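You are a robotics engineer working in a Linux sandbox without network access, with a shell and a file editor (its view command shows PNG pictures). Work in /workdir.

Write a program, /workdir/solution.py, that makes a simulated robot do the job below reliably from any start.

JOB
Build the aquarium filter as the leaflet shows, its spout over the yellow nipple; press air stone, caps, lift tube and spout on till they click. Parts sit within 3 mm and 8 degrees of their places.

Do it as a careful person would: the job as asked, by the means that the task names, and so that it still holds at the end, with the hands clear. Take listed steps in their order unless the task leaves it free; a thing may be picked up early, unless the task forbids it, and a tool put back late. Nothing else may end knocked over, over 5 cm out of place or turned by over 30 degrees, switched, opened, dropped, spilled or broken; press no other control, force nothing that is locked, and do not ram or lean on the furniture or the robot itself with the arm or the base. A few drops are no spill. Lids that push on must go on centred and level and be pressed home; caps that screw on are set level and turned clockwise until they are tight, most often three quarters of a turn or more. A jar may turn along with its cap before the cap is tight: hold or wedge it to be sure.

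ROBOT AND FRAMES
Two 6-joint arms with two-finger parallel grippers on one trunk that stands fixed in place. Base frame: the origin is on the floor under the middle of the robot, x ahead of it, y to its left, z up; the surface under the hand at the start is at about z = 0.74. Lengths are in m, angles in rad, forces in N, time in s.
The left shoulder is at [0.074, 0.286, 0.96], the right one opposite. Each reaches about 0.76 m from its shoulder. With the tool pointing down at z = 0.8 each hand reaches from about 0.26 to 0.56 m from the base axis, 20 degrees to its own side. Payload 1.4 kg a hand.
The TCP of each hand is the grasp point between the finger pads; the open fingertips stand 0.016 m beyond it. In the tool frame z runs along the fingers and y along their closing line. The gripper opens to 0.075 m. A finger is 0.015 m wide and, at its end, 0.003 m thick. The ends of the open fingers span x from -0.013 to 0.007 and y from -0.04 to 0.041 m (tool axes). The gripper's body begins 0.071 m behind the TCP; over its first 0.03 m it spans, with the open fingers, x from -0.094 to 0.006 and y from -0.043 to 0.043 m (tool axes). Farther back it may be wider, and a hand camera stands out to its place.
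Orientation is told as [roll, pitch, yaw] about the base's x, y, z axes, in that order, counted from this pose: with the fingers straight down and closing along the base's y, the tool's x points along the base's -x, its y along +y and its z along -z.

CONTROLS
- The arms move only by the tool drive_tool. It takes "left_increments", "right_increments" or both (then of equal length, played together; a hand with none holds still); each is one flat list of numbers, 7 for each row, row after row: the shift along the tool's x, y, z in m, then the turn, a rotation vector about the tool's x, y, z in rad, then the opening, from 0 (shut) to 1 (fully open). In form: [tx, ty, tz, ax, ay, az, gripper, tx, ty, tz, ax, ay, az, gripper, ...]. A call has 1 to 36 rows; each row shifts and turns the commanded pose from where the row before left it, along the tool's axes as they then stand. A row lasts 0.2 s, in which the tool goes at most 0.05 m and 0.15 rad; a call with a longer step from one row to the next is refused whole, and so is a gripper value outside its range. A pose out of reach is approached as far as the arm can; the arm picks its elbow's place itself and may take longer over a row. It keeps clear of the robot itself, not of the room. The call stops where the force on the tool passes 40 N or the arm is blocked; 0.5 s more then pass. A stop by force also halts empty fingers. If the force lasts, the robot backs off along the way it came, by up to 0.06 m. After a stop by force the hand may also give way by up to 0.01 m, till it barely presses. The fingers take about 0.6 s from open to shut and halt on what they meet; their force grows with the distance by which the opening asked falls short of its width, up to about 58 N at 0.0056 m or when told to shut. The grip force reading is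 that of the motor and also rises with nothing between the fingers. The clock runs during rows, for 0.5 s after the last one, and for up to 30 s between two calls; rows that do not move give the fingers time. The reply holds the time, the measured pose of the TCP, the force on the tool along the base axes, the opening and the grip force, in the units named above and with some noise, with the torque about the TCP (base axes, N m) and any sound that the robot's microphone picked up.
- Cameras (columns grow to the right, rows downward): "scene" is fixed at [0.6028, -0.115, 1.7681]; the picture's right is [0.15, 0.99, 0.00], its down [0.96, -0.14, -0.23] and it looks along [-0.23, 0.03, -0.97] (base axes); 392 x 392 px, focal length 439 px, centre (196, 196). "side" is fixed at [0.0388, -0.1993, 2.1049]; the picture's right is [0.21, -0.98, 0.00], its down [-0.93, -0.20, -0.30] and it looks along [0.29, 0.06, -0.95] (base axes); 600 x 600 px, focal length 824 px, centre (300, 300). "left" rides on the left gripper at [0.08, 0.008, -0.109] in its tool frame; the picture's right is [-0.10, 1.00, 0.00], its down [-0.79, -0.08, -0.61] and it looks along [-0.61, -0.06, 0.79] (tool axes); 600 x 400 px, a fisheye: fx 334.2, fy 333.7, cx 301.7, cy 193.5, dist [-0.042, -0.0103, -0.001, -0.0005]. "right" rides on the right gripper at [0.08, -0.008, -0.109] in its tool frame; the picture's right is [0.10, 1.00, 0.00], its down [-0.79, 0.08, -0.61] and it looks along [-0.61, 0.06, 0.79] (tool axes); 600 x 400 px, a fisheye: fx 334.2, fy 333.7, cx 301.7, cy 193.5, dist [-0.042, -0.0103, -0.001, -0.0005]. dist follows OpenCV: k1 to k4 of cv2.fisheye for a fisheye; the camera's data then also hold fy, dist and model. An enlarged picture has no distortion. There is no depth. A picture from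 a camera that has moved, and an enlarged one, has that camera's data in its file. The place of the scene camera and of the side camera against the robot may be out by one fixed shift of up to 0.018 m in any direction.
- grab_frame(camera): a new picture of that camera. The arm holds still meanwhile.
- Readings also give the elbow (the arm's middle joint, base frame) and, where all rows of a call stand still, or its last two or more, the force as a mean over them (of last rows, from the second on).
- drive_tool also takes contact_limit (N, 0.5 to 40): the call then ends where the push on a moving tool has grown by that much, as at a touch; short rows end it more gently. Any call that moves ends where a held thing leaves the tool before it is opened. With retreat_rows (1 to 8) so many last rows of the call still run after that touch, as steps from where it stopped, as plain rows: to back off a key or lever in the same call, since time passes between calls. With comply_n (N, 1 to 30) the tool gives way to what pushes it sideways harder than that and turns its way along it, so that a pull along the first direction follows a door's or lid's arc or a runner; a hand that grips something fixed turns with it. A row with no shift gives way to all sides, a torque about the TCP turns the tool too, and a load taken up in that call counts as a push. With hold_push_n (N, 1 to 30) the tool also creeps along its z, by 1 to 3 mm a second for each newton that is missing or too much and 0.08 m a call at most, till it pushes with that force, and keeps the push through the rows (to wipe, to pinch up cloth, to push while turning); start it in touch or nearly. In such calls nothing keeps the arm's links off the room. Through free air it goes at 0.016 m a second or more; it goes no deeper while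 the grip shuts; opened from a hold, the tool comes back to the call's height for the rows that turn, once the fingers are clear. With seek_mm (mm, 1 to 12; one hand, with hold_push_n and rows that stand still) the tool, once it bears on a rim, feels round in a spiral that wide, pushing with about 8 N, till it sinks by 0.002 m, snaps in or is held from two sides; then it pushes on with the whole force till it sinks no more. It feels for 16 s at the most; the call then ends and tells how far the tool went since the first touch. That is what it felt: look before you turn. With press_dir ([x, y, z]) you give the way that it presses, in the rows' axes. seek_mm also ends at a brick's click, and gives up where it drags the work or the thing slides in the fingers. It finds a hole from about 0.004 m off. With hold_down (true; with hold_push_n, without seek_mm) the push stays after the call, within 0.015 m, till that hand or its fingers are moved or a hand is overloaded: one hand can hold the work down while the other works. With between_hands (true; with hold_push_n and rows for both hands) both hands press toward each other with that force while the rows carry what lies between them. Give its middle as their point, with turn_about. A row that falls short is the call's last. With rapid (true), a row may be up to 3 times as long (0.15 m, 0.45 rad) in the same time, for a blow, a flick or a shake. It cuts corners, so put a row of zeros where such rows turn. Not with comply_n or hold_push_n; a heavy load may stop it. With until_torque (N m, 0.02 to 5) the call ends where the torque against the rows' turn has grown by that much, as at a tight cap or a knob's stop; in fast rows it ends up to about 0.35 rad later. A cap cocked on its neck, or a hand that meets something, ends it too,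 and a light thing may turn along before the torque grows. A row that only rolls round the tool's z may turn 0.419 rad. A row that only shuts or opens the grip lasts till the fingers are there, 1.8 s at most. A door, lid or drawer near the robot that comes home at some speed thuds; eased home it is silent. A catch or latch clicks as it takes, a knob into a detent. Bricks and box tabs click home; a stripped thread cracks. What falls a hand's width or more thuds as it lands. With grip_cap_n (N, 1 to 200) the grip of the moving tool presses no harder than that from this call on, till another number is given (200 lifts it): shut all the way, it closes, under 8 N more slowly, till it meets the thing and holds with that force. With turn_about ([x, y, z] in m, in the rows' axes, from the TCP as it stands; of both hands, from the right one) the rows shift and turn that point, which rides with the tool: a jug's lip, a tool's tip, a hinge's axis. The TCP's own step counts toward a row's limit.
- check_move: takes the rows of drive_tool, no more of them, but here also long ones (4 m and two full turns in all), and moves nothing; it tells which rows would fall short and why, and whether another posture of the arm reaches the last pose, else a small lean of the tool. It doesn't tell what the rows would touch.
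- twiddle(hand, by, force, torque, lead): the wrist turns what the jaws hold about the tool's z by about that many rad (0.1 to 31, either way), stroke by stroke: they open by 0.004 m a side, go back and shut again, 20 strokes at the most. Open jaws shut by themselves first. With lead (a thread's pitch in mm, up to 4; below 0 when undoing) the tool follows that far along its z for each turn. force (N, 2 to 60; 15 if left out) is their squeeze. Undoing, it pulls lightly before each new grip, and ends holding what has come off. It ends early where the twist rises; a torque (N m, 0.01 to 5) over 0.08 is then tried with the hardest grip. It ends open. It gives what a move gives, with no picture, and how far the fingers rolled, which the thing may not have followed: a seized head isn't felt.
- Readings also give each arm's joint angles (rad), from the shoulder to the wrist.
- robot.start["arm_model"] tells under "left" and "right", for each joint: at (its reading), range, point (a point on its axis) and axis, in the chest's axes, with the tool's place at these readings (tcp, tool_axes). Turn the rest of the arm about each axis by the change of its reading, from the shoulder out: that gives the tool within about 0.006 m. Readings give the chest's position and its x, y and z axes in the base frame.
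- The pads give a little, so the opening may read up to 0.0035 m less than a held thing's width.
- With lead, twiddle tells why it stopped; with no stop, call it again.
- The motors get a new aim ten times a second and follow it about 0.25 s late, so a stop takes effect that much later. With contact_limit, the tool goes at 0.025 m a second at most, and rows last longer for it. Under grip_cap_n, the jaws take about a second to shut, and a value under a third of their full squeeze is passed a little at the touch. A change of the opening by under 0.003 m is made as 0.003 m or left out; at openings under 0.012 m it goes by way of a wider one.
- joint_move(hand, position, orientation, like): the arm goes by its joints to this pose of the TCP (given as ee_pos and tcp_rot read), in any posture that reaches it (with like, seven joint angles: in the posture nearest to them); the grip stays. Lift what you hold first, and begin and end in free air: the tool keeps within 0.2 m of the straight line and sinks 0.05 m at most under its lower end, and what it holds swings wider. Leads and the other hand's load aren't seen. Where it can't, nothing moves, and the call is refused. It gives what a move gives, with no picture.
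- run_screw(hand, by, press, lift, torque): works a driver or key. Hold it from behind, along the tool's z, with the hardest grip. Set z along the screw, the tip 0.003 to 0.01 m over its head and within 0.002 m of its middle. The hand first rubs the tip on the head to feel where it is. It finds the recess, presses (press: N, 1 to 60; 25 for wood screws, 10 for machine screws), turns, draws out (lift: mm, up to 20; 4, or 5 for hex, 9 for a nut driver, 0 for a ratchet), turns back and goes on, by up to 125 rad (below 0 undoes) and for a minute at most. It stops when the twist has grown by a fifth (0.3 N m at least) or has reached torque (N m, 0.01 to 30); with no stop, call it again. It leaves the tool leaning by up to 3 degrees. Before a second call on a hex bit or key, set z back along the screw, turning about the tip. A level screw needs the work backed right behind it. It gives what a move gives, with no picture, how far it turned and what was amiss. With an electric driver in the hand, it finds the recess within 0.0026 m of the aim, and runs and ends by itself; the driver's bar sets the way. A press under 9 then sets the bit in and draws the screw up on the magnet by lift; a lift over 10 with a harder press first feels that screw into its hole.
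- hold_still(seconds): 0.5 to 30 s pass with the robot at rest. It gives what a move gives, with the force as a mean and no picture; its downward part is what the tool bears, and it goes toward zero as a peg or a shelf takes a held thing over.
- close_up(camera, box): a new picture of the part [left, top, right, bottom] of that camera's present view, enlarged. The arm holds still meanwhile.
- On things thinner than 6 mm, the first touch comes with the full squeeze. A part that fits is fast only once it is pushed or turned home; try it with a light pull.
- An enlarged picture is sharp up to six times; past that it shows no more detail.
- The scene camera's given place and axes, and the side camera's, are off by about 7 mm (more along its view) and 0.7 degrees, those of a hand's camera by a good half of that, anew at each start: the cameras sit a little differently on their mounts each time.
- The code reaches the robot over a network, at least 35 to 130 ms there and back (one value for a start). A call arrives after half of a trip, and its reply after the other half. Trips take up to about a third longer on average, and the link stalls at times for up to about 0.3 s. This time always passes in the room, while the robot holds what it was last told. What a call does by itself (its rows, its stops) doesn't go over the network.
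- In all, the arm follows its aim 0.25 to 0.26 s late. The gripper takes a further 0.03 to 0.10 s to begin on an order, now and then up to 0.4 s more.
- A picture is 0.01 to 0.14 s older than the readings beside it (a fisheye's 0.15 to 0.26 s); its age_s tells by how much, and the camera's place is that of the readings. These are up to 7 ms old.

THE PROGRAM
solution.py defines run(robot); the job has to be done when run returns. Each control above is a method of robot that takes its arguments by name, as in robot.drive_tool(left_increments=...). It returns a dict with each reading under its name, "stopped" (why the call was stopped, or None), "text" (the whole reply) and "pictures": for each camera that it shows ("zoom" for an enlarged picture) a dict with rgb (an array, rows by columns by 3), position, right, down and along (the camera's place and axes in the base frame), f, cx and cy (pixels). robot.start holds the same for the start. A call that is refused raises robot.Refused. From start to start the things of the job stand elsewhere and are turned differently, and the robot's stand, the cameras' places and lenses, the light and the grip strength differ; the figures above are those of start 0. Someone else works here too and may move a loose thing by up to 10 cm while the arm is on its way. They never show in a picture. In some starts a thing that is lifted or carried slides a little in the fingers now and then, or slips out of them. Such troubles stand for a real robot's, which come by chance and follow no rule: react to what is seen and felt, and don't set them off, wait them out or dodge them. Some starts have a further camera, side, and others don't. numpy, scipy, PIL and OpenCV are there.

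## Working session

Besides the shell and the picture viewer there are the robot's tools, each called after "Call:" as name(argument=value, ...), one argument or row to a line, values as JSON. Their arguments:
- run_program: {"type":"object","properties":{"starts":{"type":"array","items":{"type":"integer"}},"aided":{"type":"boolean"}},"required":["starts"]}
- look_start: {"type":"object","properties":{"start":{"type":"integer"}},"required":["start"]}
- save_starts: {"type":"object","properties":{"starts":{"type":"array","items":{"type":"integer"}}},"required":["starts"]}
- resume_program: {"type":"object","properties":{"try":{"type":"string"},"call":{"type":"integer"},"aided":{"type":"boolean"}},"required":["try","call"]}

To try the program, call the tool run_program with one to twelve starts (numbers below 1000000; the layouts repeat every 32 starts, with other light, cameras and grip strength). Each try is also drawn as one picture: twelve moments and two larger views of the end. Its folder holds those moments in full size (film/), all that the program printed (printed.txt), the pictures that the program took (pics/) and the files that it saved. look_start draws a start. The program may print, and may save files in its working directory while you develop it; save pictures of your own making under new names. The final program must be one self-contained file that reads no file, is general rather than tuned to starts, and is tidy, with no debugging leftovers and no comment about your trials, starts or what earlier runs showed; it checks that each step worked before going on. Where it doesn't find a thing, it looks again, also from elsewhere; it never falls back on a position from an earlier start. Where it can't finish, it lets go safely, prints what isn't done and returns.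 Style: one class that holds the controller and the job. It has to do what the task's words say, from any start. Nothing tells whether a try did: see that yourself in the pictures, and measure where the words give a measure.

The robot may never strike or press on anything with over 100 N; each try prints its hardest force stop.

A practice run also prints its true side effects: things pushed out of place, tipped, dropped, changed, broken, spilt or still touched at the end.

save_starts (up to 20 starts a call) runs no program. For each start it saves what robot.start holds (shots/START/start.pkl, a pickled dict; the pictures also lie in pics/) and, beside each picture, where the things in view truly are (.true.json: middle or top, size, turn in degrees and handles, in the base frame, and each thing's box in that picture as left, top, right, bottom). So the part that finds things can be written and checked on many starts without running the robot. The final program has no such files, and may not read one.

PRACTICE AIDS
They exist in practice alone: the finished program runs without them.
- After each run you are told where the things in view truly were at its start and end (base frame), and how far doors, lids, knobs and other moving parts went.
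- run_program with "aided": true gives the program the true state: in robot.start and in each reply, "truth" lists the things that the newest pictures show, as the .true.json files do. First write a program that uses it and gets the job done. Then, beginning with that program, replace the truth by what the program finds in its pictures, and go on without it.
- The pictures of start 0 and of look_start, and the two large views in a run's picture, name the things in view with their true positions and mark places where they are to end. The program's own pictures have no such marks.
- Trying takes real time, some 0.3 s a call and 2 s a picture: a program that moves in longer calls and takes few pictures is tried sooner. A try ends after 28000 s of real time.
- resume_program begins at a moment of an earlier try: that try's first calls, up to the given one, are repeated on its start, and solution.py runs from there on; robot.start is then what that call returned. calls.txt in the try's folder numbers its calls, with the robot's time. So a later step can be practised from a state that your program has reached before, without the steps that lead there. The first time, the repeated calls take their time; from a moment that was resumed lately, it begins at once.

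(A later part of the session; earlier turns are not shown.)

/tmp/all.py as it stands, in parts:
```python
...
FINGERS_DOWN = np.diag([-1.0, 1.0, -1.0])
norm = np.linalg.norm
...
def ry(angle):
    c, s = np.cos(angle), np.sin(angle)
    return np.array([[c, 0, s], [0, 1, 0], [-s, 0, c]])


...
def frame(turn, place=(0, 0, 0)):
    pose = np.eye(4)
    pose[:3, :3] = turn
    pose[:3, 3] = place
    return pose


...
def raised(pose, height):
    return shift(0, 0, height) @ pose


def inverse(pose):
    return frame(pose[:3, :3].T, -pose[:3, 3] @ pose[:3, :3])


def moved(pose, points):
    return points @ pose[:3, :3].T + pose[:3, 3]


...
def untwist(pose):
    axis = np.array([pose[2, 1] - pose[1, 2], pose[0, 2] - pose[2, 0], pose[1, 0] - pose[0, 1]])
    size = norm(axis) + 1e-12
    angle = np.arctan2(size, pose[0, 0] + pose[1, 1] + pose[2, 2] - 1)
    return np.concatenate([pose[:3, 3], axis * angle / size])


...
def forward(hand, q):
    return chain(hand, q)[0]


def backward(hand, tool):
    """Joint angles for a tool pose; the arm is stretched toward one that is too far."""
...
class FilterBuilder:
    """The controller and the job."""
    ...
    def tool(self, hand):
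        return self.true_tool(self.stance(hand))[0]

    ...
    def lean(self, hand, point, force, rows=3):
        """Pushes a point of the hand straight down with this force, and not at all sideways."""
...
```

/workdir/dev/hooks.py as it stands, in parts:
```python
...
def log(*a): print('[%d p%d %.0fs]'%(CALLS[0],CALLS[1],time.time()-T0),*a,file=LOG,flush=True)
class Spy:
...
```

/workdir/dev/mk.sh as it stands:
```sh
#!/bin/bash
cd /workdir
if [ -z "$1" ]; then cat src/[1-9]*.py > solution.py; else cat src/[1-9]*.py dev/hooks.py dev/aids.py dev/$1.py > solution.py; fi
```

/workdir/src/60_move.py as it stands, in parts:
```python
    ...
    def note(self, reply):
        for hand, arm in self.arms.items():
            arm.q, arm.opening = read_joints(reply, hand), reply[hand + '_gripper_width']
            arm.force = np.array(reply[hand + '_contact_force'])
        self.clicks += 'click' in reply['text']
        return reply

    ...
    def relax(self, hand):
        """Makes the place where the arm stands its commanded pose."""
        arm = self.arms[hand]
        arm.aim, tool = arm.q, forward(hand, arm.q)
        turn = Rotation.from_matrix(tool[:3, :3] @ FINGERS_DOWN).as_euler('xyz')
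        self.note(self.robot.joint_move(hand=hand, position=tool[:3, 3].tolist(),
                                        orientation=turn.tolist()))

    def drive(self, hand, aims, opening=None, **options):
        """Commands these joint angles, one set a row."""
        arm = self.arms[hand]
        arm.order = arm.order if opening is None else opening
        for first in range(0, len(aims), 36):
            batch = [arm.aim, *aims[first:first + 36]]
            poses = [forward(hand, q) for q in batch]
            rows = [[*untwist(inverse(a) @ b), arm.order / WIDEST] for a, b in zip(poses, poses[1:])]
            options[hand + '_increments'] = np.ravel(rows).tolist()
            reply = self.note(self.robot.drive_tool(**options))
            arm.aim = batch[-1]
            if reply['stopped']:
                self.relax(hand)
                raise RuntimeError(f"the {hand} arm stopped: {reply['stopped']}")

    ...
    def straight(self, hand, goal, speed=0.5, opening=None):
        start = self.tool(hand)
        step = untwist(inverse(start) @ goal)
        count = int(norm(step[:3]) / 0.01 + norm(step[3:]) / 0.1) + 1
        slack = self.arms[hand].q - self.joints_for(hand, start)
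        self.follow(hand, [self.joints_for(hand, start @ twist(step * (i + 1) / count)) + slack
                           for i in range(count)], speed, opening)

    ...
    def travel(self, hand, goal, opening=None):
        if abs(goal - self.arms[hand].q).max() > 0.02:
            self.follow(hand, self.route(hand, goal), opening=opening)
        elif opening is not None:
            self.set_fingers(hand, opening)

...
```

View /tmp/m.png

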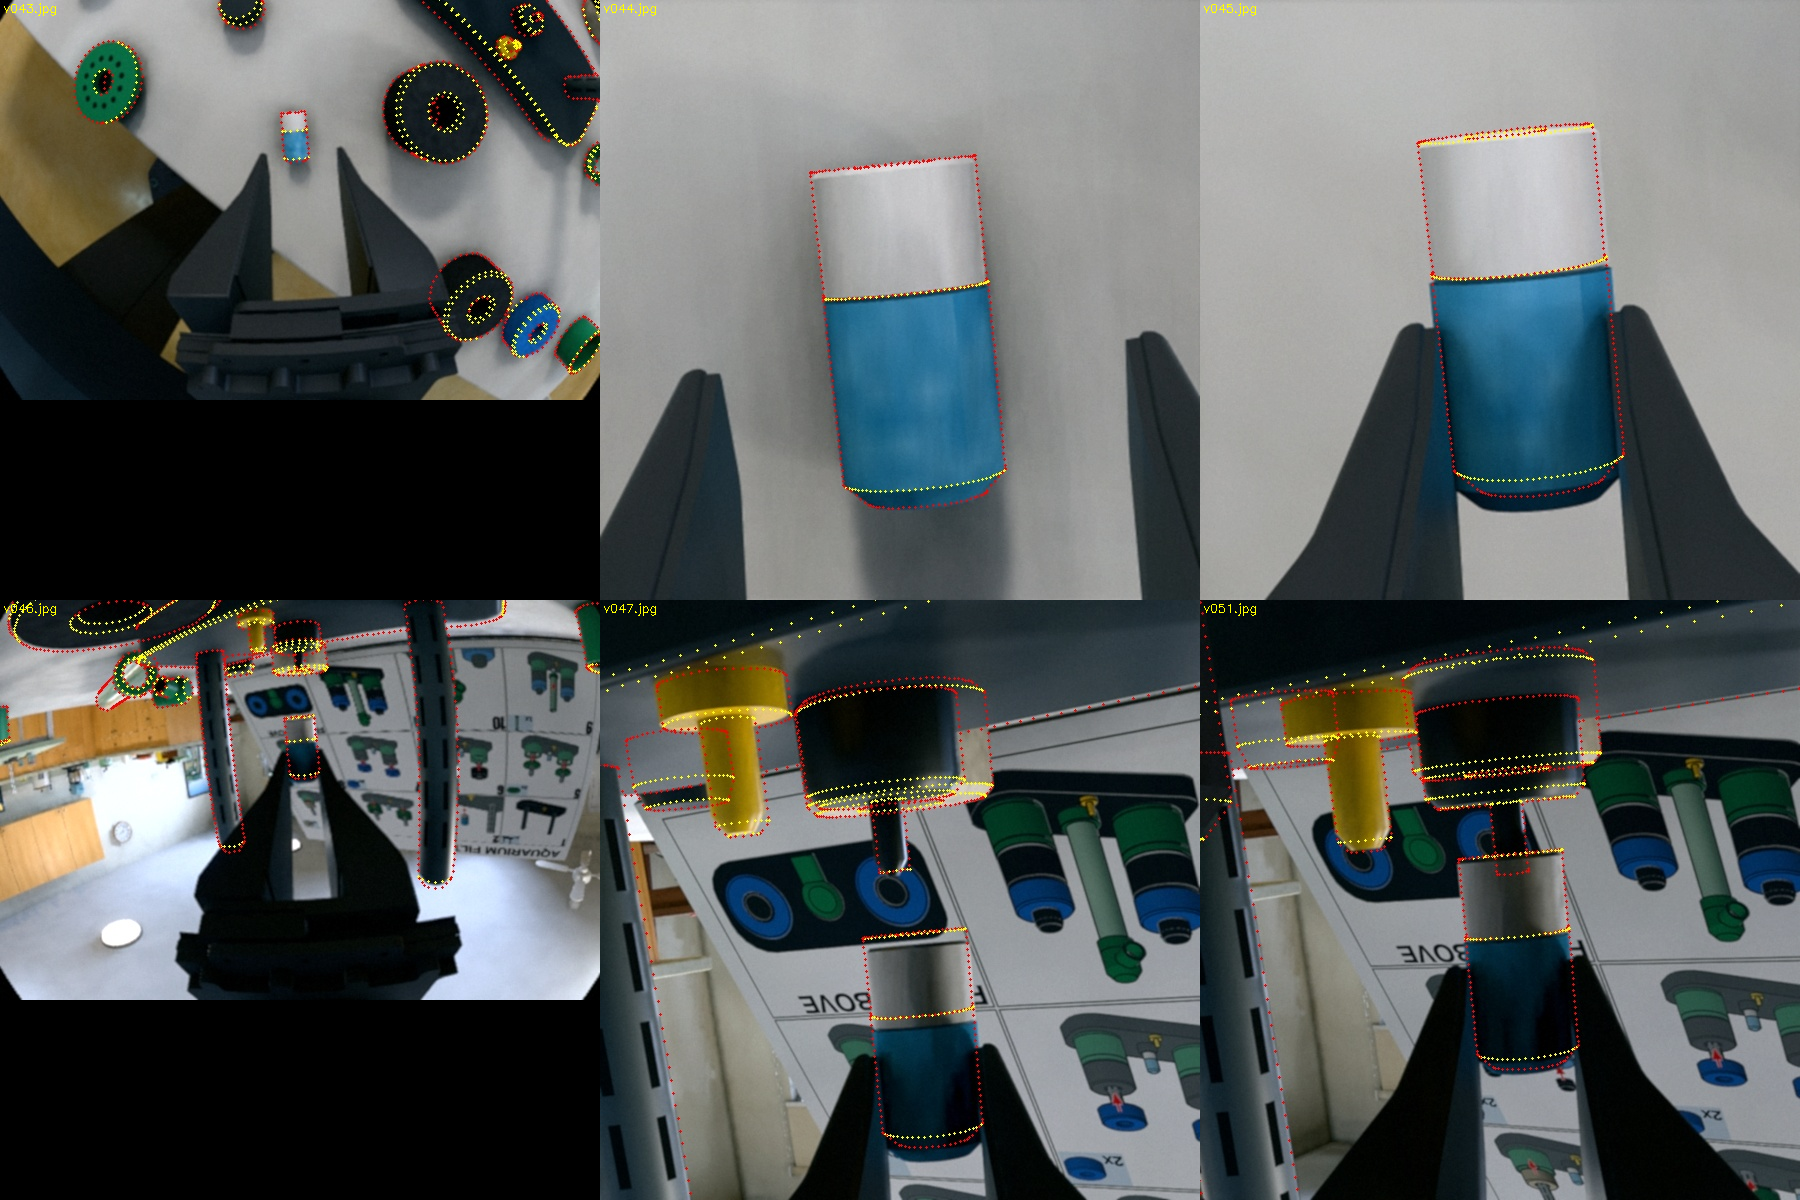

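```bash
cd /workdir; sed -i "s/self.clicks += 'click' in reply\['text'\]/self.clicks += any(sound in reply['text'] for sound in ('snap', 'click'))/" src/60_move.py
python3 - <<'EOF'
s=open('/workdir/src/60_move.py').read()
s=s.replace("                self.relax(hand)\n                raise","                arm.aim = arm.q\n                raise")
open('/workdir/src/60_move.py','w').write(s)
EOF
cat > dev/x2.py <<'EOF'
def run(robot):
    robot=Spy(robot);B=FilterBuilder(robot);h='left';arm=B.arms[h];B.relax(h)
    for tilt,x,y in((.2,.48,.28),(.4,.61,.32),(.65,.64,.32)):
        T=frame(ry(-tilt)@FINGERS_DOWN,[x,y,.756]);B.travel(h,backward(h,raised(T,.1)),0);B.straight(h,raised(T,.01));B.straight(h,raised(T,-.003));q0=arm.q
        try:
            for F in range(8,39,3):
                pre=arm.aim;B.lean(h,moved(B.tool(h),np.array([.004,0,.016])),F);d=untwist(inverse(forward(h,arm.q))@forward(h,arm.aim))
                log(tilt,F,arm.force,(arm.aim-arm.q)*1e3,'lag %.0f %.0f'%(norm(d[:3])*1e3,norm(d[3:])*1e3),(arm.q-q0)*1e3,forward(h,arm.q)[:3,3]*1e3)
            B.lean(h,T[:3,3],0)
        except RuntimeError as e: log(F,e)
        B.straight(h,raised(T,.1))
    log(robot.last.keys())
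EOF
dev/mk.sh x2
```

```text
(no output)
```

Call:
run_program(
  starts=[0],
  aided=true,
)

```text
start 0: the program ran to its end; ended at 68 s after 46 calls; force stops 0; side effects: none; picture: runs/010_start0/film.png
truly, at the start (base frame, m): green media cup middle [0.549, 0.071, 0.758], turned -92.0 degrees; ceramic filter ring middle [0.341, 0.164, 0.752], turned 55.0 degrees; green cup lid middle [0.599, 0.232, 0.747], turned -97.0 degrees; coarse black sponge middle [0.383, -0.101, 0.757], turned -92.0 degrees; fine blue sponge middle [0.465, 0.075, 0.752], turned -55.0 degrees; green media cup middle [0.36, -0.417, 0.758], turned -64.0 degrees; ceramic filter ring middle [0.593, -0.179, 0.752], turned -88.0 degrees; green cup lid middle [0.27, 0.076, 0.747], turned -74.0 degrees; coarse black sponge middle [0.315, -0.214, 0.757], turned 158.0 degrees; fine blue sponge middle [0.333, -0.306, 0.752], turned -83.0 degrees; black end cap middle [0.36, 0.028, 0.748], turned -26.0 degrees; black end cap middle [0.584, -0.241, 0.748], turned -56.0 degrees; blue air stone middle [0.405, -0.324, 0.747], turned 0.0 degrees; clear lift tube middle [0.49, -0.309, 0.755], turned -75.0 degrees; green outlet spout middle [0.575, -0.345, 0.755], turned 158.0 degrees; weighted filter base middle [0.48, -0.11, 0.81], turned -90.0 degrees
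truly, at the end (base frame, m): green media cup middle [0.549, 0.071, 0.758], turned -92.0 degrees; ceramic filter ring middle [0.341, 0.164, 0.752], turned 55.0 degrees; green cup lid middle [0.599, 0.232, 0.747], turned -97.0 degrees; coarse black sponge middle [0.383, -0.101, 0.757], turned -92.0 degrees; fine blue sponge middle [0.465, 0.075, 0.752], turned -55.0 degrees; green media cup middle [0.36, -0.417, 0.758], turned -64.0 degrees; ceramic filter ring middle [0.593, -0.179, 0.752], turned -88.0 degrees; green cup lid middle [0.27, 0.076, 0.747], turned -74.0 degrees; coarse black sponge middle [0.315, -0.214, 0.757], turned 158.0 degrees; fine blue sponge middle [0.333, -0.306, 0.752], turned -83.0 degrees; black end cap middle [0.36, 0.028, 0.748], turned -26.0 degrees; black end cap middle [0.584, -0.241, 0.748], turned -56.0 degrees; blue air stone middle [0.405, -0.324, 0.747], turned 0.0 degrees; clear lift tube middle [0.49, -0.309, 0.755], turned -75.0 degrees; green outlet spout middle [0.575, -0.345, 0.755], turned 158.0 degrees; marigold seed box middle [0.45, 0.405, 0.749], turned -86.0 degrees
```

```bash
cd /workdir; cut -c1-200 runs/010_start0/log.txt
```

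```text
[5 p0 6s] 0.2 8 [1.9 0.3 6.5] [ 0.4 39.  20.6  3.2  0.2 -0.2] lag 26 63 [-0.4  1.   0.6  0.9 -0.2  0.1] [480.3 281.  755.4]
[6 p0 6s] 0.2 11 [-0.3  0.2 10.3] [-0.2 53.8 28.9  5.   0.1 -0.2] lag 36 88 [-0.3  2.2  0.7  1.  -0.3  0.1] [480.  281.1 754.9]
[7 p0 7s] 0.2 14 [-2.3 -0.8 13.4] [-1.4 68.6 36.2  7.9 -1.8 -0.2] lag 46 113 [ 1.1  3.6  1.3 -1.1  1.5  0.1] [480.  281.4 754.2]
[8 p0 8s] 0.2 17 [ 2.8 -0.7 18.3] [ 0.7 84.5 43.8  8.3  1.3 -0. ] lag 56 137 [ 0.5  4.   2.2 -2.3 -0.2  0. ] [479.8 281.4 753.9]
[9 p0 9s] 0.2 20 [ 0.1 -0.1 20.4] [-0.1 99.  52.1  7.5  0.1 -0.3] lag 65 159 [ 0.6  4.9  2.6 -1.4 -0.2  0.1] [479.3 281.5 753.4]
[10 p0 10s] 0.2 23 [-0.2 -0.2 22.6] [  1.2 115.3  57.   11.8   0.   -0.3] lag 75 184 [-0.6  4.3  5.8 -5.  -0.2  0.1] [479. 281. 753.]
[11 p0 11s] 0.2 26 [-1.5 -0.8 25.2] [  3.9 129.   63.3   9.7   2.1  -0.4] lag 83 202 [-4.5  4.9 10.5 -4.6 -2.2  0.1] [476.9 279.8 751.8]
[12 p0 12s] 0.2 29 [-1.5  0.  27.1] [ -2.3 141.1  73.2   8.3  -0.7  -0.7] lag 92 223 [-2.2  7.5 12.4 -6.  -0.3  0.1] [476.  280.5 750.4]
[13 p0 13s] 0.2 32 [ 2.5  0.1 29.7] [ -1.2 152.6  75.6  12.7  -0.1  -0.4] lag 98 241 [ -1.   13.1  19.  -13.6  -0.    0. ] [474.1 281.  746.8]
[14 p0 14s] 0.2 35 [-0.1  0.8 33.5] [  0.8 171.2  87.6   2.9   0.5  -0.7] lag 109 262 [ -1.8  14.1  19.9 -15.2  -0.5   0.1] [473.9 280.8 746.2]
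[15 p0 15s] 0.2 38 [ 1.  -0.1 36.5] [ -0.2 186.4  94.6   2.9   0.4  -0.7] lag 118 284 [ -1.6  14.5  21.3 -17.1  -0.6   0.2] [473.7 280.9 745.8]
[21 p0 22s] 0.4 8 [-4.7 -1.4  6.8] [-0.1 50.  31.4 40.8 -0.9  0.1] lag 48 122 [ 0.1  3.3 -1.9  3.9 -0.   0. ] [609.  321.  755.6]
[22 p0 23s] 0.4 11 [ 2.5 -0.5 11.2] [ 0.5 73.1 38.8 60.4 -1.4  0.1] lag 66 172 [-0.4  3.4 -0.3  3.5  0.1 -0. ] [608.6 320.7 755.1]
[23 p0 24s] 0.4 14 [-4.5 -1.  12.8] [-1.6 93.2 45.8 79.2 -3.8  0.2] lag 83 218 [ 1.2  3.1  5.3  0.2  2.2 -0.1] [607.6 321.2 753.8]
[24 p0 25s] 0.4 17 [-3.  -0.3 16.8] [  0.7 110.6  63.4  88.6  -2.2   0.2] lag 101 263 [0.6 5.2 4.1 2.9 1.8 0.1] [607.  320.9 752.9]
[25 p0 26s] 0.4 20 [ 0.2 -0.4 19.5] [ -0.4 131.7  72.3 103.8  -4.5  -1.5] lag 118 308 [1.  5.9 4.7 4.7 3.3 1.9] [606.2 320.9 752.3]
[26 p0 27s] 0.4 23 [ 2.2 -0.1 21.8] [  2.7 147.2  85.  112.5  -2.4   2.4] lag 132 345 [-1.7 10.8  3.2 11.8  1.9  0. ] [604.  319.5 749.8]
[27 p0 27s] 0.4 26 [ 3.2  0.4 26.1] [  1.2 171.2  89.7 131.4  -5.3   0.6] lag 149 392 [-2.9 10.7  7.   8.6  3.3 -0.1] [603.6 318.6 748.9]
[28 p0 28s] 0.4 29 [ 0.9  0.1 27.3] [ -0.  185.5  93.6 151.2  -4.8   0.7] lag 160 430 [-2.9 15.9 17.5  0.   3.   0. ] [601.1 318.6 743.6]
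[29 p0 29s] 0.4 32 [ 2.7  1.4 30.7] [ -2.  209.3 108.4 156.3  -5.7   0.9] lag 179 474 [-0.8 16.  22.6 -4.8  3.3 -0.1] [600.5 319.6 742.3]
[30 p0 30s] 0.4 35 [ 1.7  0.1 33.5] [ -1.4 229.8 117.2 171.   -5.7  -1.1] lag 194 518 [  0.5  14.9  29.4 -10.5   2.8   2. ] [599.9 320.5 741.2]
[31 p0 31s] 0.4 38 [ 3.5 -0.1 37.2] [ -1.3 249.7 128.1 185.5  -8.2   0.9] lag 210 563 [  1.8  13.3  35.6 -16.5   5.1   2. ] [599.6 320.8 740.6]
[37 p0 39s] 0.65 8 [5.1 0.7 9.4] [-1.4 55.5 31.1 94.4 -1.5  0.9] lag 66 181 [ 1.4  1.2  2.9 -0.5 -0.4 -0.9] [638.7 320.  754.8]
[38 p0 39s] 0.65 11 [ 5.4 -0.2 11.9] [ -0.9  77.7  41.8 131.7  -3.    0.2] lag 91 251 [ 2.2  1.3  7.6 -3.9 -0.1 -1. ] [637.8 320.4 753.6]
[39 p0 40s] 0.65 14 [ 1.4  0.4 13.6] [ -3.2  97.1  59.5 156.1  -4.7  -0.8] lag 114 313 [ 5.4  2.9  7.1  2.8  1.2 -0. ] [636.1 322.  752.1]
[40 p0 42s] 0.65 17 [ 2.4  0.3 17. ] [  0.8 117.9  69.2 195.3  -4.1   0.1] lag 137 383 [4.7 4.6 9.  2.1 0.8 0.1] [635.3 321.6 750.6]
[41 p0 42s] 0.65 20 [ 1.   0.8 19.6] [  0.8 139.4  76.8 228.7  -5.4   0.3] lag 158 445 [ 3.9  5.6 15.7  0.9  1.  -0. ] [633. 321. 748.]
[42 p0 43s] 0.65 23 [ 1.   0.  21.2] [ -2.  160.4  94.2 256.2  -8.    0.3] lag 181 511 [ 5.9  6.1 16.8  2.8  3.  -0. ] [632.1 321.8 747.2]
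[43 p0 44s] 0.65 26 [ 1.3 -0.1 24.9] [ -0.6 174.7  98.3 299.6  -7.4   0.5] lag 198 573 [ 6.6 13.  25.9 -7.1  2.8  0. ] [629.6 322.1 741.5]
[44 p0 45s] 0.65 29 [ 2.1 -0.1 27.8] [  1.8 199.3 115.4 322.  -10.3   0.6] lag 221 637 [  4.7  15.3  29.  -10.1   4.8   0.1] [628.7 320.7 739.5]
[45 p0 46s]    TEXT drive_tool stopped in row 3 (left hand): the arm was blocked (hand on something outside); the commanded pose is now the measured one ['stops so far: 1', 'stopped in row 3 (left han
[45 p0 46s] 32 the left arm stopped: stopped in row 3 (left hand): the arm was blocked (hand on something outside); the commanded pose is now the measured one
[46 p0 48s]    TEXT drive_tool None ['stops so far: 1']
[46 p0 48s] dict_keys(['stopped', 'text', 'time', 'left_ee_pos', 'left_tcp_rot', 'left_contact_force', 'left_ft_torque', 'left_gripper_width', 'left_finger_force', 'left_joint angles', 'left_elbow', '
```

```bash
cd /workdir && ls -la . src dev && wc -l src/*.py dev/*.py && cat dev/mk.sh
```

```text
.:
total 104
drwxr-xr-x  9 agent agent  4096 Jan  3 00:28 .
drwxr-xr-x 22 root  root   4096 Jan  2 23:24 ..
drwxr-xr-x  2 agent agent  4096 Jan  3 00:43 dev
drwxr-xr-x  2 agent agent  4096 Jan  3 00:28 old
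drwxr-xr-x  2 agent agent  4096 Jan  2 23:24 pics
drwxr-xr-x 16 agent agent  4096 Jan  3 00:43 runs
drwxr-xr-x 34 agent agent  4096 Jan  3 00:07 shots
-rw-r--r--  1 agent agent 69312 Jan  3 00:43 solution.py
drwxr-xr-x  2 agent agent  4096 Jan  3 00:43 src
drwxr-xr-x  3 agent agent  4096 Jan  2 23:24 start0

dev:
total 124
drwxr-xr-x 2 agent agent 4096 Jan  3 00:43 .
drwxr-xr-x 9 agent agent 4096 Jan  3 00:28 ..
-rw-r--r-- 1 agent agent 2121 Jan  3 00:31 aids.py
-rw-r--r-- 1 agent agent 2307 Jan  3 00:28 campose.py
-rw-r--r-- 1 agent agent 4332 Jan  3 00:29 col1.py
-rw-r--r-- 1 agent agent 1231 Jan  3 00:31 col2.py
-rw-r--r-- 1 agent agent 2068 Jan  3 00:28 dims.py
-rw-r--r-- 1 agent agent 1345 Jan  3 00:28 dims2.py
-rw-r--r-- 1 agent agent 7550 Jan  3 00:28 dims3.py
-rw-r--r-- 1 agent agent 2162 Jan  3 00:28 errfit.py
-rw-r--r-- 1 agent agent 2001 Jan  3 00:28 errfit2.py
-rw-r--r-- 1 agent agent 7207 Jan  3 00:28 geo.py
-rw-r--r-- 1 agent agent 2201 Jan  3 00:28 geo2.py
-rw-r--r-- 1 agent agent  596 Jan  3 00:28 grip1.py
-rw-r--r-- 1 agent agent 1028 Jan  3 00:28 grip2.py
-rw-r--r-- 1 agent agent 2456 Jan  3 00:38 hooks.py
-rw-r--r-- 1 agent agent  631 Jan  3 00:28 k1.py
-rw-r--r-- 1 agent agent  755 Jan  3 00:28 kin0.py
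-rw-r--r-- 1 agent agent  414 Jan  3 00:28 kin1.py
-rw-r--r-- 1 agent agent 1107 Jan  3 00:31 leaf.py
-rw-r--r-- 1 agent agent  414 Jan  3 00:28 lib.py
-rwxr-xr-x 1 agent agent  154 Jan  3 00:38 mk.sh
-rw-r--r-- 1 agent agent  762 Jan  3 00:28 mont.py
-rw-r--r-- 1 agent agent  753 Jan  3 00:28 summ.py
-rw-r--r-- 1 agent agent 1190 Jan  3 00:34 t_est.py
-rw-r--r-- 1 agent agent 1311 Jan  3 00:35 t_plan.py
-rw-r--r-- 1 agent agent 2582 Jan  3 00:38 x1.py
-rw-r--r-- 1 agent agent  786 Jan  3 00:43 x2.py

src:
total 92
drwxr-xr-x 2 agent agent 4096 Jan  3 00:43 .
drwxr-xr-x 9 agent agent 4096 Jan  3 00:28 ..
-rw-r--r-- 1 agent agent 3123 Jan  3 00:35 10_poses.py
-rw-r--r-- 1 agent agent 6062 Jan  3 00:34 20_arm.py
-rw-r--r-- 1 agent agent 8561 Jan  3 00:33 30_parts.py
-rw-r--r-- 1 agent agent 6050 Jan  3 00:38 35_job.py
-rw-r--r-- 1 agent agent 8408 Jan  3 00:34 40_vision.py
-rw-r--r-- 1 agent agent 5592 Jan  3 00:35 50_estimate.py
-rw-r--r-- 1 agent agent 8142 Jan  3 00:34 55_look.py
-rw-r--r-- 1 agent agent 8425 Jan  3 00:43 60_move.py
-rw-r--r-- 1 agent agent 5977 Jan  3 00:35 65_plan.py
-rw-r--r-- 1 agent agent 3609 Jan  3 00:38 70_work.py
   105 src/10_poses.py
   141 src/20_arm.py
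   172 src/30_parts.py
   126 src/35_job.py
   167 src/40_vision.py
   120 src/50_estimate.py
   148 src/55_look.py
   157 src/60_move.py
   114 src/65_plan.py
    73 src/70_work.py
    33 dev/aids.py
    32 dev/campose.py
    56 dev/col1.py
    16 dev/col2.py
    33 dev/dims.py
    25 dev/dims2.py
    85 dev/dims3.py
    28 dev/errfit.py
    30 dev/errfit2.py
   116 dev/geo.py
    30 dev/geo2.py
    12 dev/grip1.py
    16 dev/grip2.py
    38 dev/hooks.py
    11 dev/k1.py
    16 dev/kin0.py
     8 dev/kin1.py
    20 dev/leaf.py
     9 dev/lib.py
    16 dev/mont.py
    12 dev/summ.py
    20 dev/t_est.py
    23 dev/t_plan.py
    41 dev/x1.py
    12 dev/x2.py
  2061 total
#!/bin/bash
cd /workdir
if [ -z "$1" ]; then cat src/[1-9]*.py > solution.py; else cat src/[1-9]*.py dev/hooks.py dev/aids.py dev/$1.py > solution.py; fi
```

```bash
cd /workdir && cat src/00*.py src/10_poses.py src/20_arm.py
```

```text
"""Builds the aquarium filter of the leaflet with the two-armed robot.

The parts are found by colour and outline, and measured by fitting their shapes to the edges in
the pictures. All measurements go into one least-squares estimate, which also learns the errors
of the arms and the cameras. Each part is then gripped in a way that suits both its resting place
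and its seat, measured in the hand, set on, pressed home where it has to click, and checked.

Poses are 4 x 4 matrices and twists are (shift, rotation vector), in metres and radians.
"""
import itertools
from types import SimpleNamespace as Record

import cv2
import numpy as np
from scipy.linalg import block_diag, cho_factor, cho_solve
from scipy.ndimage import gaussian_filter1d
from scipy.spatial import ConvexHull
from scipy.spatial.transform import Rotation

MM = 0.001
TABLE = 0.74
UP = np.array([0.0, 0.0, 1.0])
FINGERS_DOWN = np.diag([-1.0, 1.0, -1.0])
norm = np.linalg.norm


# ---------------------------------------------------------------- poses

def rx(angle):
    c, s = np.cos(angle), np.sin(angle)
    return np.array([[1, 0, 0], [0, c, -s], [0, s, c]])


def ry(angle):
    c, s = np.cos(angle), np.sin(angle)
    return np.array([[c, 0, s], [0, 1, 0], [-s, 0, c]])


def rz(angle):
    c, s = np.cos(angle), np.sin(angle)
    return np.array([[c, -s, 0], [s, c, 0], [0, 0, 1]])


def frame(turn, place=(0, 0, 0)):
    pose = np.eye(4)
    pose[:3, :3] = turn
    pose[:3, 3] = place
    return pose


def shift(x, y, z):
    return frame(np.eye(3), (x, y, z))


def raised(pose, height):
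    return shift(0, 0, height) @ pose


def inverse(pose):
    return frame(pose[:3, :3].T, -pose[:3, 3] @ pose[:3, :3])


def moved(pose, points):
    return points @ pose[:3, :3].T + pose[:3, 3]


def skew(v):
    return np.array([[0, -v[2], v[1]], [v[2], 0, -v[0]], [-v[1], v[0], 0]])


def twist(x):
    return frame(cv2.Rodrigues(np.array(x[3:], float))[0], x[:3])


def untwist(pose):
    axis = np.array([pose[2, 1] - pose[1, 2], pose[0, 2] - pose[2, 0], pose[1, 0] - pose[0, 1]])
    size = norm(axis) + 1e-12
    angle = np.arctan2(size, pose[0, 0] + pose[1, 1] + pose[2, 2] - 1)
    return np.concatenate([pose[:3, 3], axis * angle / size])


def adjoint(pose):
    """Takes a twist in the pose's own axes to the same motion in the outer axes."""
    matrix = np.zeros((6, 6))
    matrix[:3, :3] = matrix[3:, 3:] = pose[:3, :3]
    matrix[:3, 3:] = skew(pose[:3, 3]) @ pose[:3, :3]
    return matrix


def tether(pose, spread, pivot=None):
    """The weight on a pose's own twist, for a spread in the outer axes round a pivot."""
    pivot = pose[:3, 3] if pivot is None else pivot
    scaled = adjoint(shift(*-pivot) @ pose) / np.array(spread)[:, None]
    return scaled.T @ scaled


def nudged(pose, ways, reach, step):
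    """The pose, shifted to each point of a grid along the given directions."""
    count = int(round(reach / step))
    grid = np.array(list(itertools.product(range(-count, count + 1), repeat=len(ways))))
    poses = np.tile(pose, (len(grid), 1, 1))
    poses[:, :3, 3] += step * grid @ np.array(ways)
    return poses


# ---------------------------------------------------------------- the arms

SIDE = {'left': 1.0, 'right': -1.0}
OTHER = {'left': 'right', 'right': 'left'}
ROOT = {hand: np.array([0.06, 0.3 * side, 0.96]) for hand, side in SIDE.items()}
SHOULDER, UPPER_ARM, WRIST = 0.02, 0.264, 0.074
FOREARM = np.array([-0.06, 0.0, 0.245])
PALM_TO_TCP = np.array([0.044, 0.0, 0.1663])
JOINT_LOW = np.array([-2.0, -1.536, 0.4, -1.536, -1.4, -2.059])
JOINT_HIGH = np.array([2.0, 2.059, 3.05, 1.536, 1.4, 2.059])
PARKED = {hand: np.array([side * 0.9, -0.25, 1.9, 1.35, 0, 0]) for hand, side in SIDE.items()}
WIDEST = 0.075
STIFFNESS = np.array([80.0, 80.0, 80.0, 10.0, 10.0, 10.0])
FRICTION_LAG = np.array([0.004, 0.012, 0.010, 0.006, 0.006, 0.005])

# The errors of an arm, with their expected sizes: its mount (6), the joints' offsets (6), their
# sag per N m (6), their play (6) and the mount of the hand's camera (6).
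ARM_SPREAD = np.array([0.012] * 3 + [0.015] * 3 + [0.04] * 6 + [0.006] * 6 + [0.002] * 6
                      + [0.003] * 3 + [0.006] * 3)
CAMERA_SPREAD = np.array([0.015] * 3 + [0.012] * 3)


def chain(hand, q):
    """The tool's pose at these joint angles, each joint's axis and a point on it."""
    yaw = rz(q[0])
    pitch = yaw @ ry(q[1] + q[2] + q[3])
    turn = pitch @ rx(q[4]) @ rz(q[5])
    shoulder = ROOT[hand] + SHOULDER * yaw[:, 0]
    elbow = shoulder + UPPER_ARM * (yaw @ ry(q[1]))[:, 2]
    wrist = elbow + yaw @ ry(q[1] + q[2]) @ FOREARM
    palm = wrist + WRIST * pitch[:, 2]
    axes = np.array([UP, yaw[:, 1], yaw[:, 1], yaw[:, 1], pitch[:, 0], turn[:, 2]])
    points = np.array([ROOT[hand], shoulder, elbow, wrist, palm, palm])
    return frame(turn, palm + turn @ PALM_TO_TCP), axes, points


def forward(hand, q):
    return chain(hand, q)[0]


def backward(hand, tool):
    """Joint angles for a tool pose; the arm is stretched toward one that is too far."""
    palm = tool[:3, 3] - tool[:3, :3] @ PALM_TO_TCP - ROOT[hand]
    yaw = np.arctan2(palm[1], palm[0])
    turn = rz(-yaw) @ tool[:3, :3]
    pitch = np.arctan2(turn[0, 2], turn[2, 2]) % (2 * np.pi)
    out = np.hypot(palm[0], palm[1]) - SHOULDER - WRIST * np.sin(pitch)
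    up = palm[2] - WRIST * np.cos(pitch)
    a, b = UPPER_ARM, np.hypot(FOREARM[0], FOREARM[2])
    bend = np.arccos(max(-1, min(1, (out * out + up * up - a * a - b * b) / (2 * a * b))))
    lift = np.arctan2(out, up) - np.arctan2(b * np.sin(bend), a + b * np.cos(bend))
    elbow = bend - np.arctan2(FOREARM[0], FOREARM[2])
    lean = np.arctan2(-turn[1, 2], np.hypot(turn[1, 0], turn[1, 1]))
    roll = np.arctan2(turn[1, 0], turn[1, 1])
    return np.array([yaw, lift, elbow, pitch - lift - elbow, lean, roll])


def joint_room(q):
    return min((q - JOINT_LOW).min(), (JOINT_HIGH - q).min())


def joint_line(a, b, count):
    return list(np.linspace(a, b, count + 1)[1:])


def point_jacobian(hand, q, point):
    _, axes, points = chain(hand, q)
    return np.cross(axes, point - points).T


def read_joints(reply, hand):
    """The six joint angles of a reply, sharpened by its finer reading of the TCP."""
    a, sign = reply[hand + '_joint angles'], -SIDE[hand]
    q = np.array([sign * a[0], a[1], a[3], a[4], sign * (a[5] - np.pi / 2), sign * a[6]])
    tcp = forward(hand, q)[:3, 3]
    slope = point_jacobian(hand, q, tcp)
    miss = np.array(reply[hand + '_ee_pos']) - tcp
    return q + slope.T @ np.linalg.solve(slope @ slope.T + 0.01 * np.eye(3), miss)


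def weight_torques(hand, q):
    """Roughly what each joint bears of the arm's own weight."""
    tool, axes, points = chain(hand, q)
    middles = (points + np.vstack([points[1:], tool[:3, 3] - 0.036 * tool[:3, 0]])) / 2
    weights = np.array([[0.0], [12.7], [8.8], [4.4], [3.9], [5.9]])
    beyond = np.triu(np.ones((6, 6)))
    moments = beyond @ (weights * middles) - beyond @ weights * points
    return axes[:, 1] * moments[:, 0] - axes[:, 0] * moments[:, 1]


def gripper_corners(opening):
    """The hand as convex pieces, each by its corners in the tool frame."""
    finger = ([(6.5, 16, 2.5), (-5, 16, 2.5), (6.5, -12, 8.5), (-30, -12, 8.5)],
              [(6.5, -12, 8.5), (-30, -12, 8.5), (-55, -36, 17), (6.5, -52, 23), (6.5, -68, 23),
               (-55, -68, 23), (-55, -52, 23)],
              [(-55, -36, 17), (-92, -52, 23), (-92, -68, 23), (-55, -68, 23), (-55, -52, 23)])
    pieces = [[(x, side * (opening / MM / 2 + y), z) for x, z, thick in part for y in (0, thick)]
              for part in finger for side in (1, -1)]
    boxes = (((-94, 7), (-45, 45), (-92, -62)), ((-76, -12), (-32, 32), (-200, -90)),
             ((-15, 76), (-12, 12), (-129, -113)), ((72, 103), (-23, 23), (-135, -103)))
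    pieces += [list(itertools.product(*box)) for box in boxes]
    return [np.array(corners) * MM for corners in pieces]


def hull_planes(corners):
    return np.unique(ConvexHull(corners).equations.round(6), axis=0)


def hull_distance(planes, points):
    return (points @ planes[:, :3].T + planes[:, 3]).max(1)


def hull_hides(planes, points, eye):
    """Which of the points a convex body hides from the eye."""
    a = points @ planes[:, :3].T + planes[:, 3]
    b = planes[:, :3] @ eye + planes[:, 3]
    t = a / (a - b + 1e-15)
    enter = np.where((a > 0) & (b <= 0), t, 0).max(1)
    leave = np.where((a <= 0) & (b > 0), t, 1).min(1)
    return ~((a > 0) & (b > 0)).any(1) & (enter < leave)


SHUT_HAND = [hull_planes(corners) for corners in gripper_corners(0)]
FINGER_PLANES, BODY_PLANES = SHUT_HAND[0:6:2], SHUT_HAND[6:]


def finger_distance(opening, points):
    """How far points in the tool frame are from the nearer finger."""
    folded = np.column_stack([points[:, 0], abs(points[:, 1]) - opening / 2, points[:, 2]])
    return np.min([hull_distance(planes, folded) for planes in FINGER_PLANES], 0)


def body_distance(points):
    return np.min([hull_distance(planes, points) for planes in BODY_PLANES], 0)


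def segment_distance(a, b, points):
    share = np.clip((points - a) @ (b - a) / ((b - a) @ (b - a)), 0, 1)
    return norm(points - a - share[:, None] * (b - a), axis=1)

cat: 'src/00*.py': No such file or directory
```

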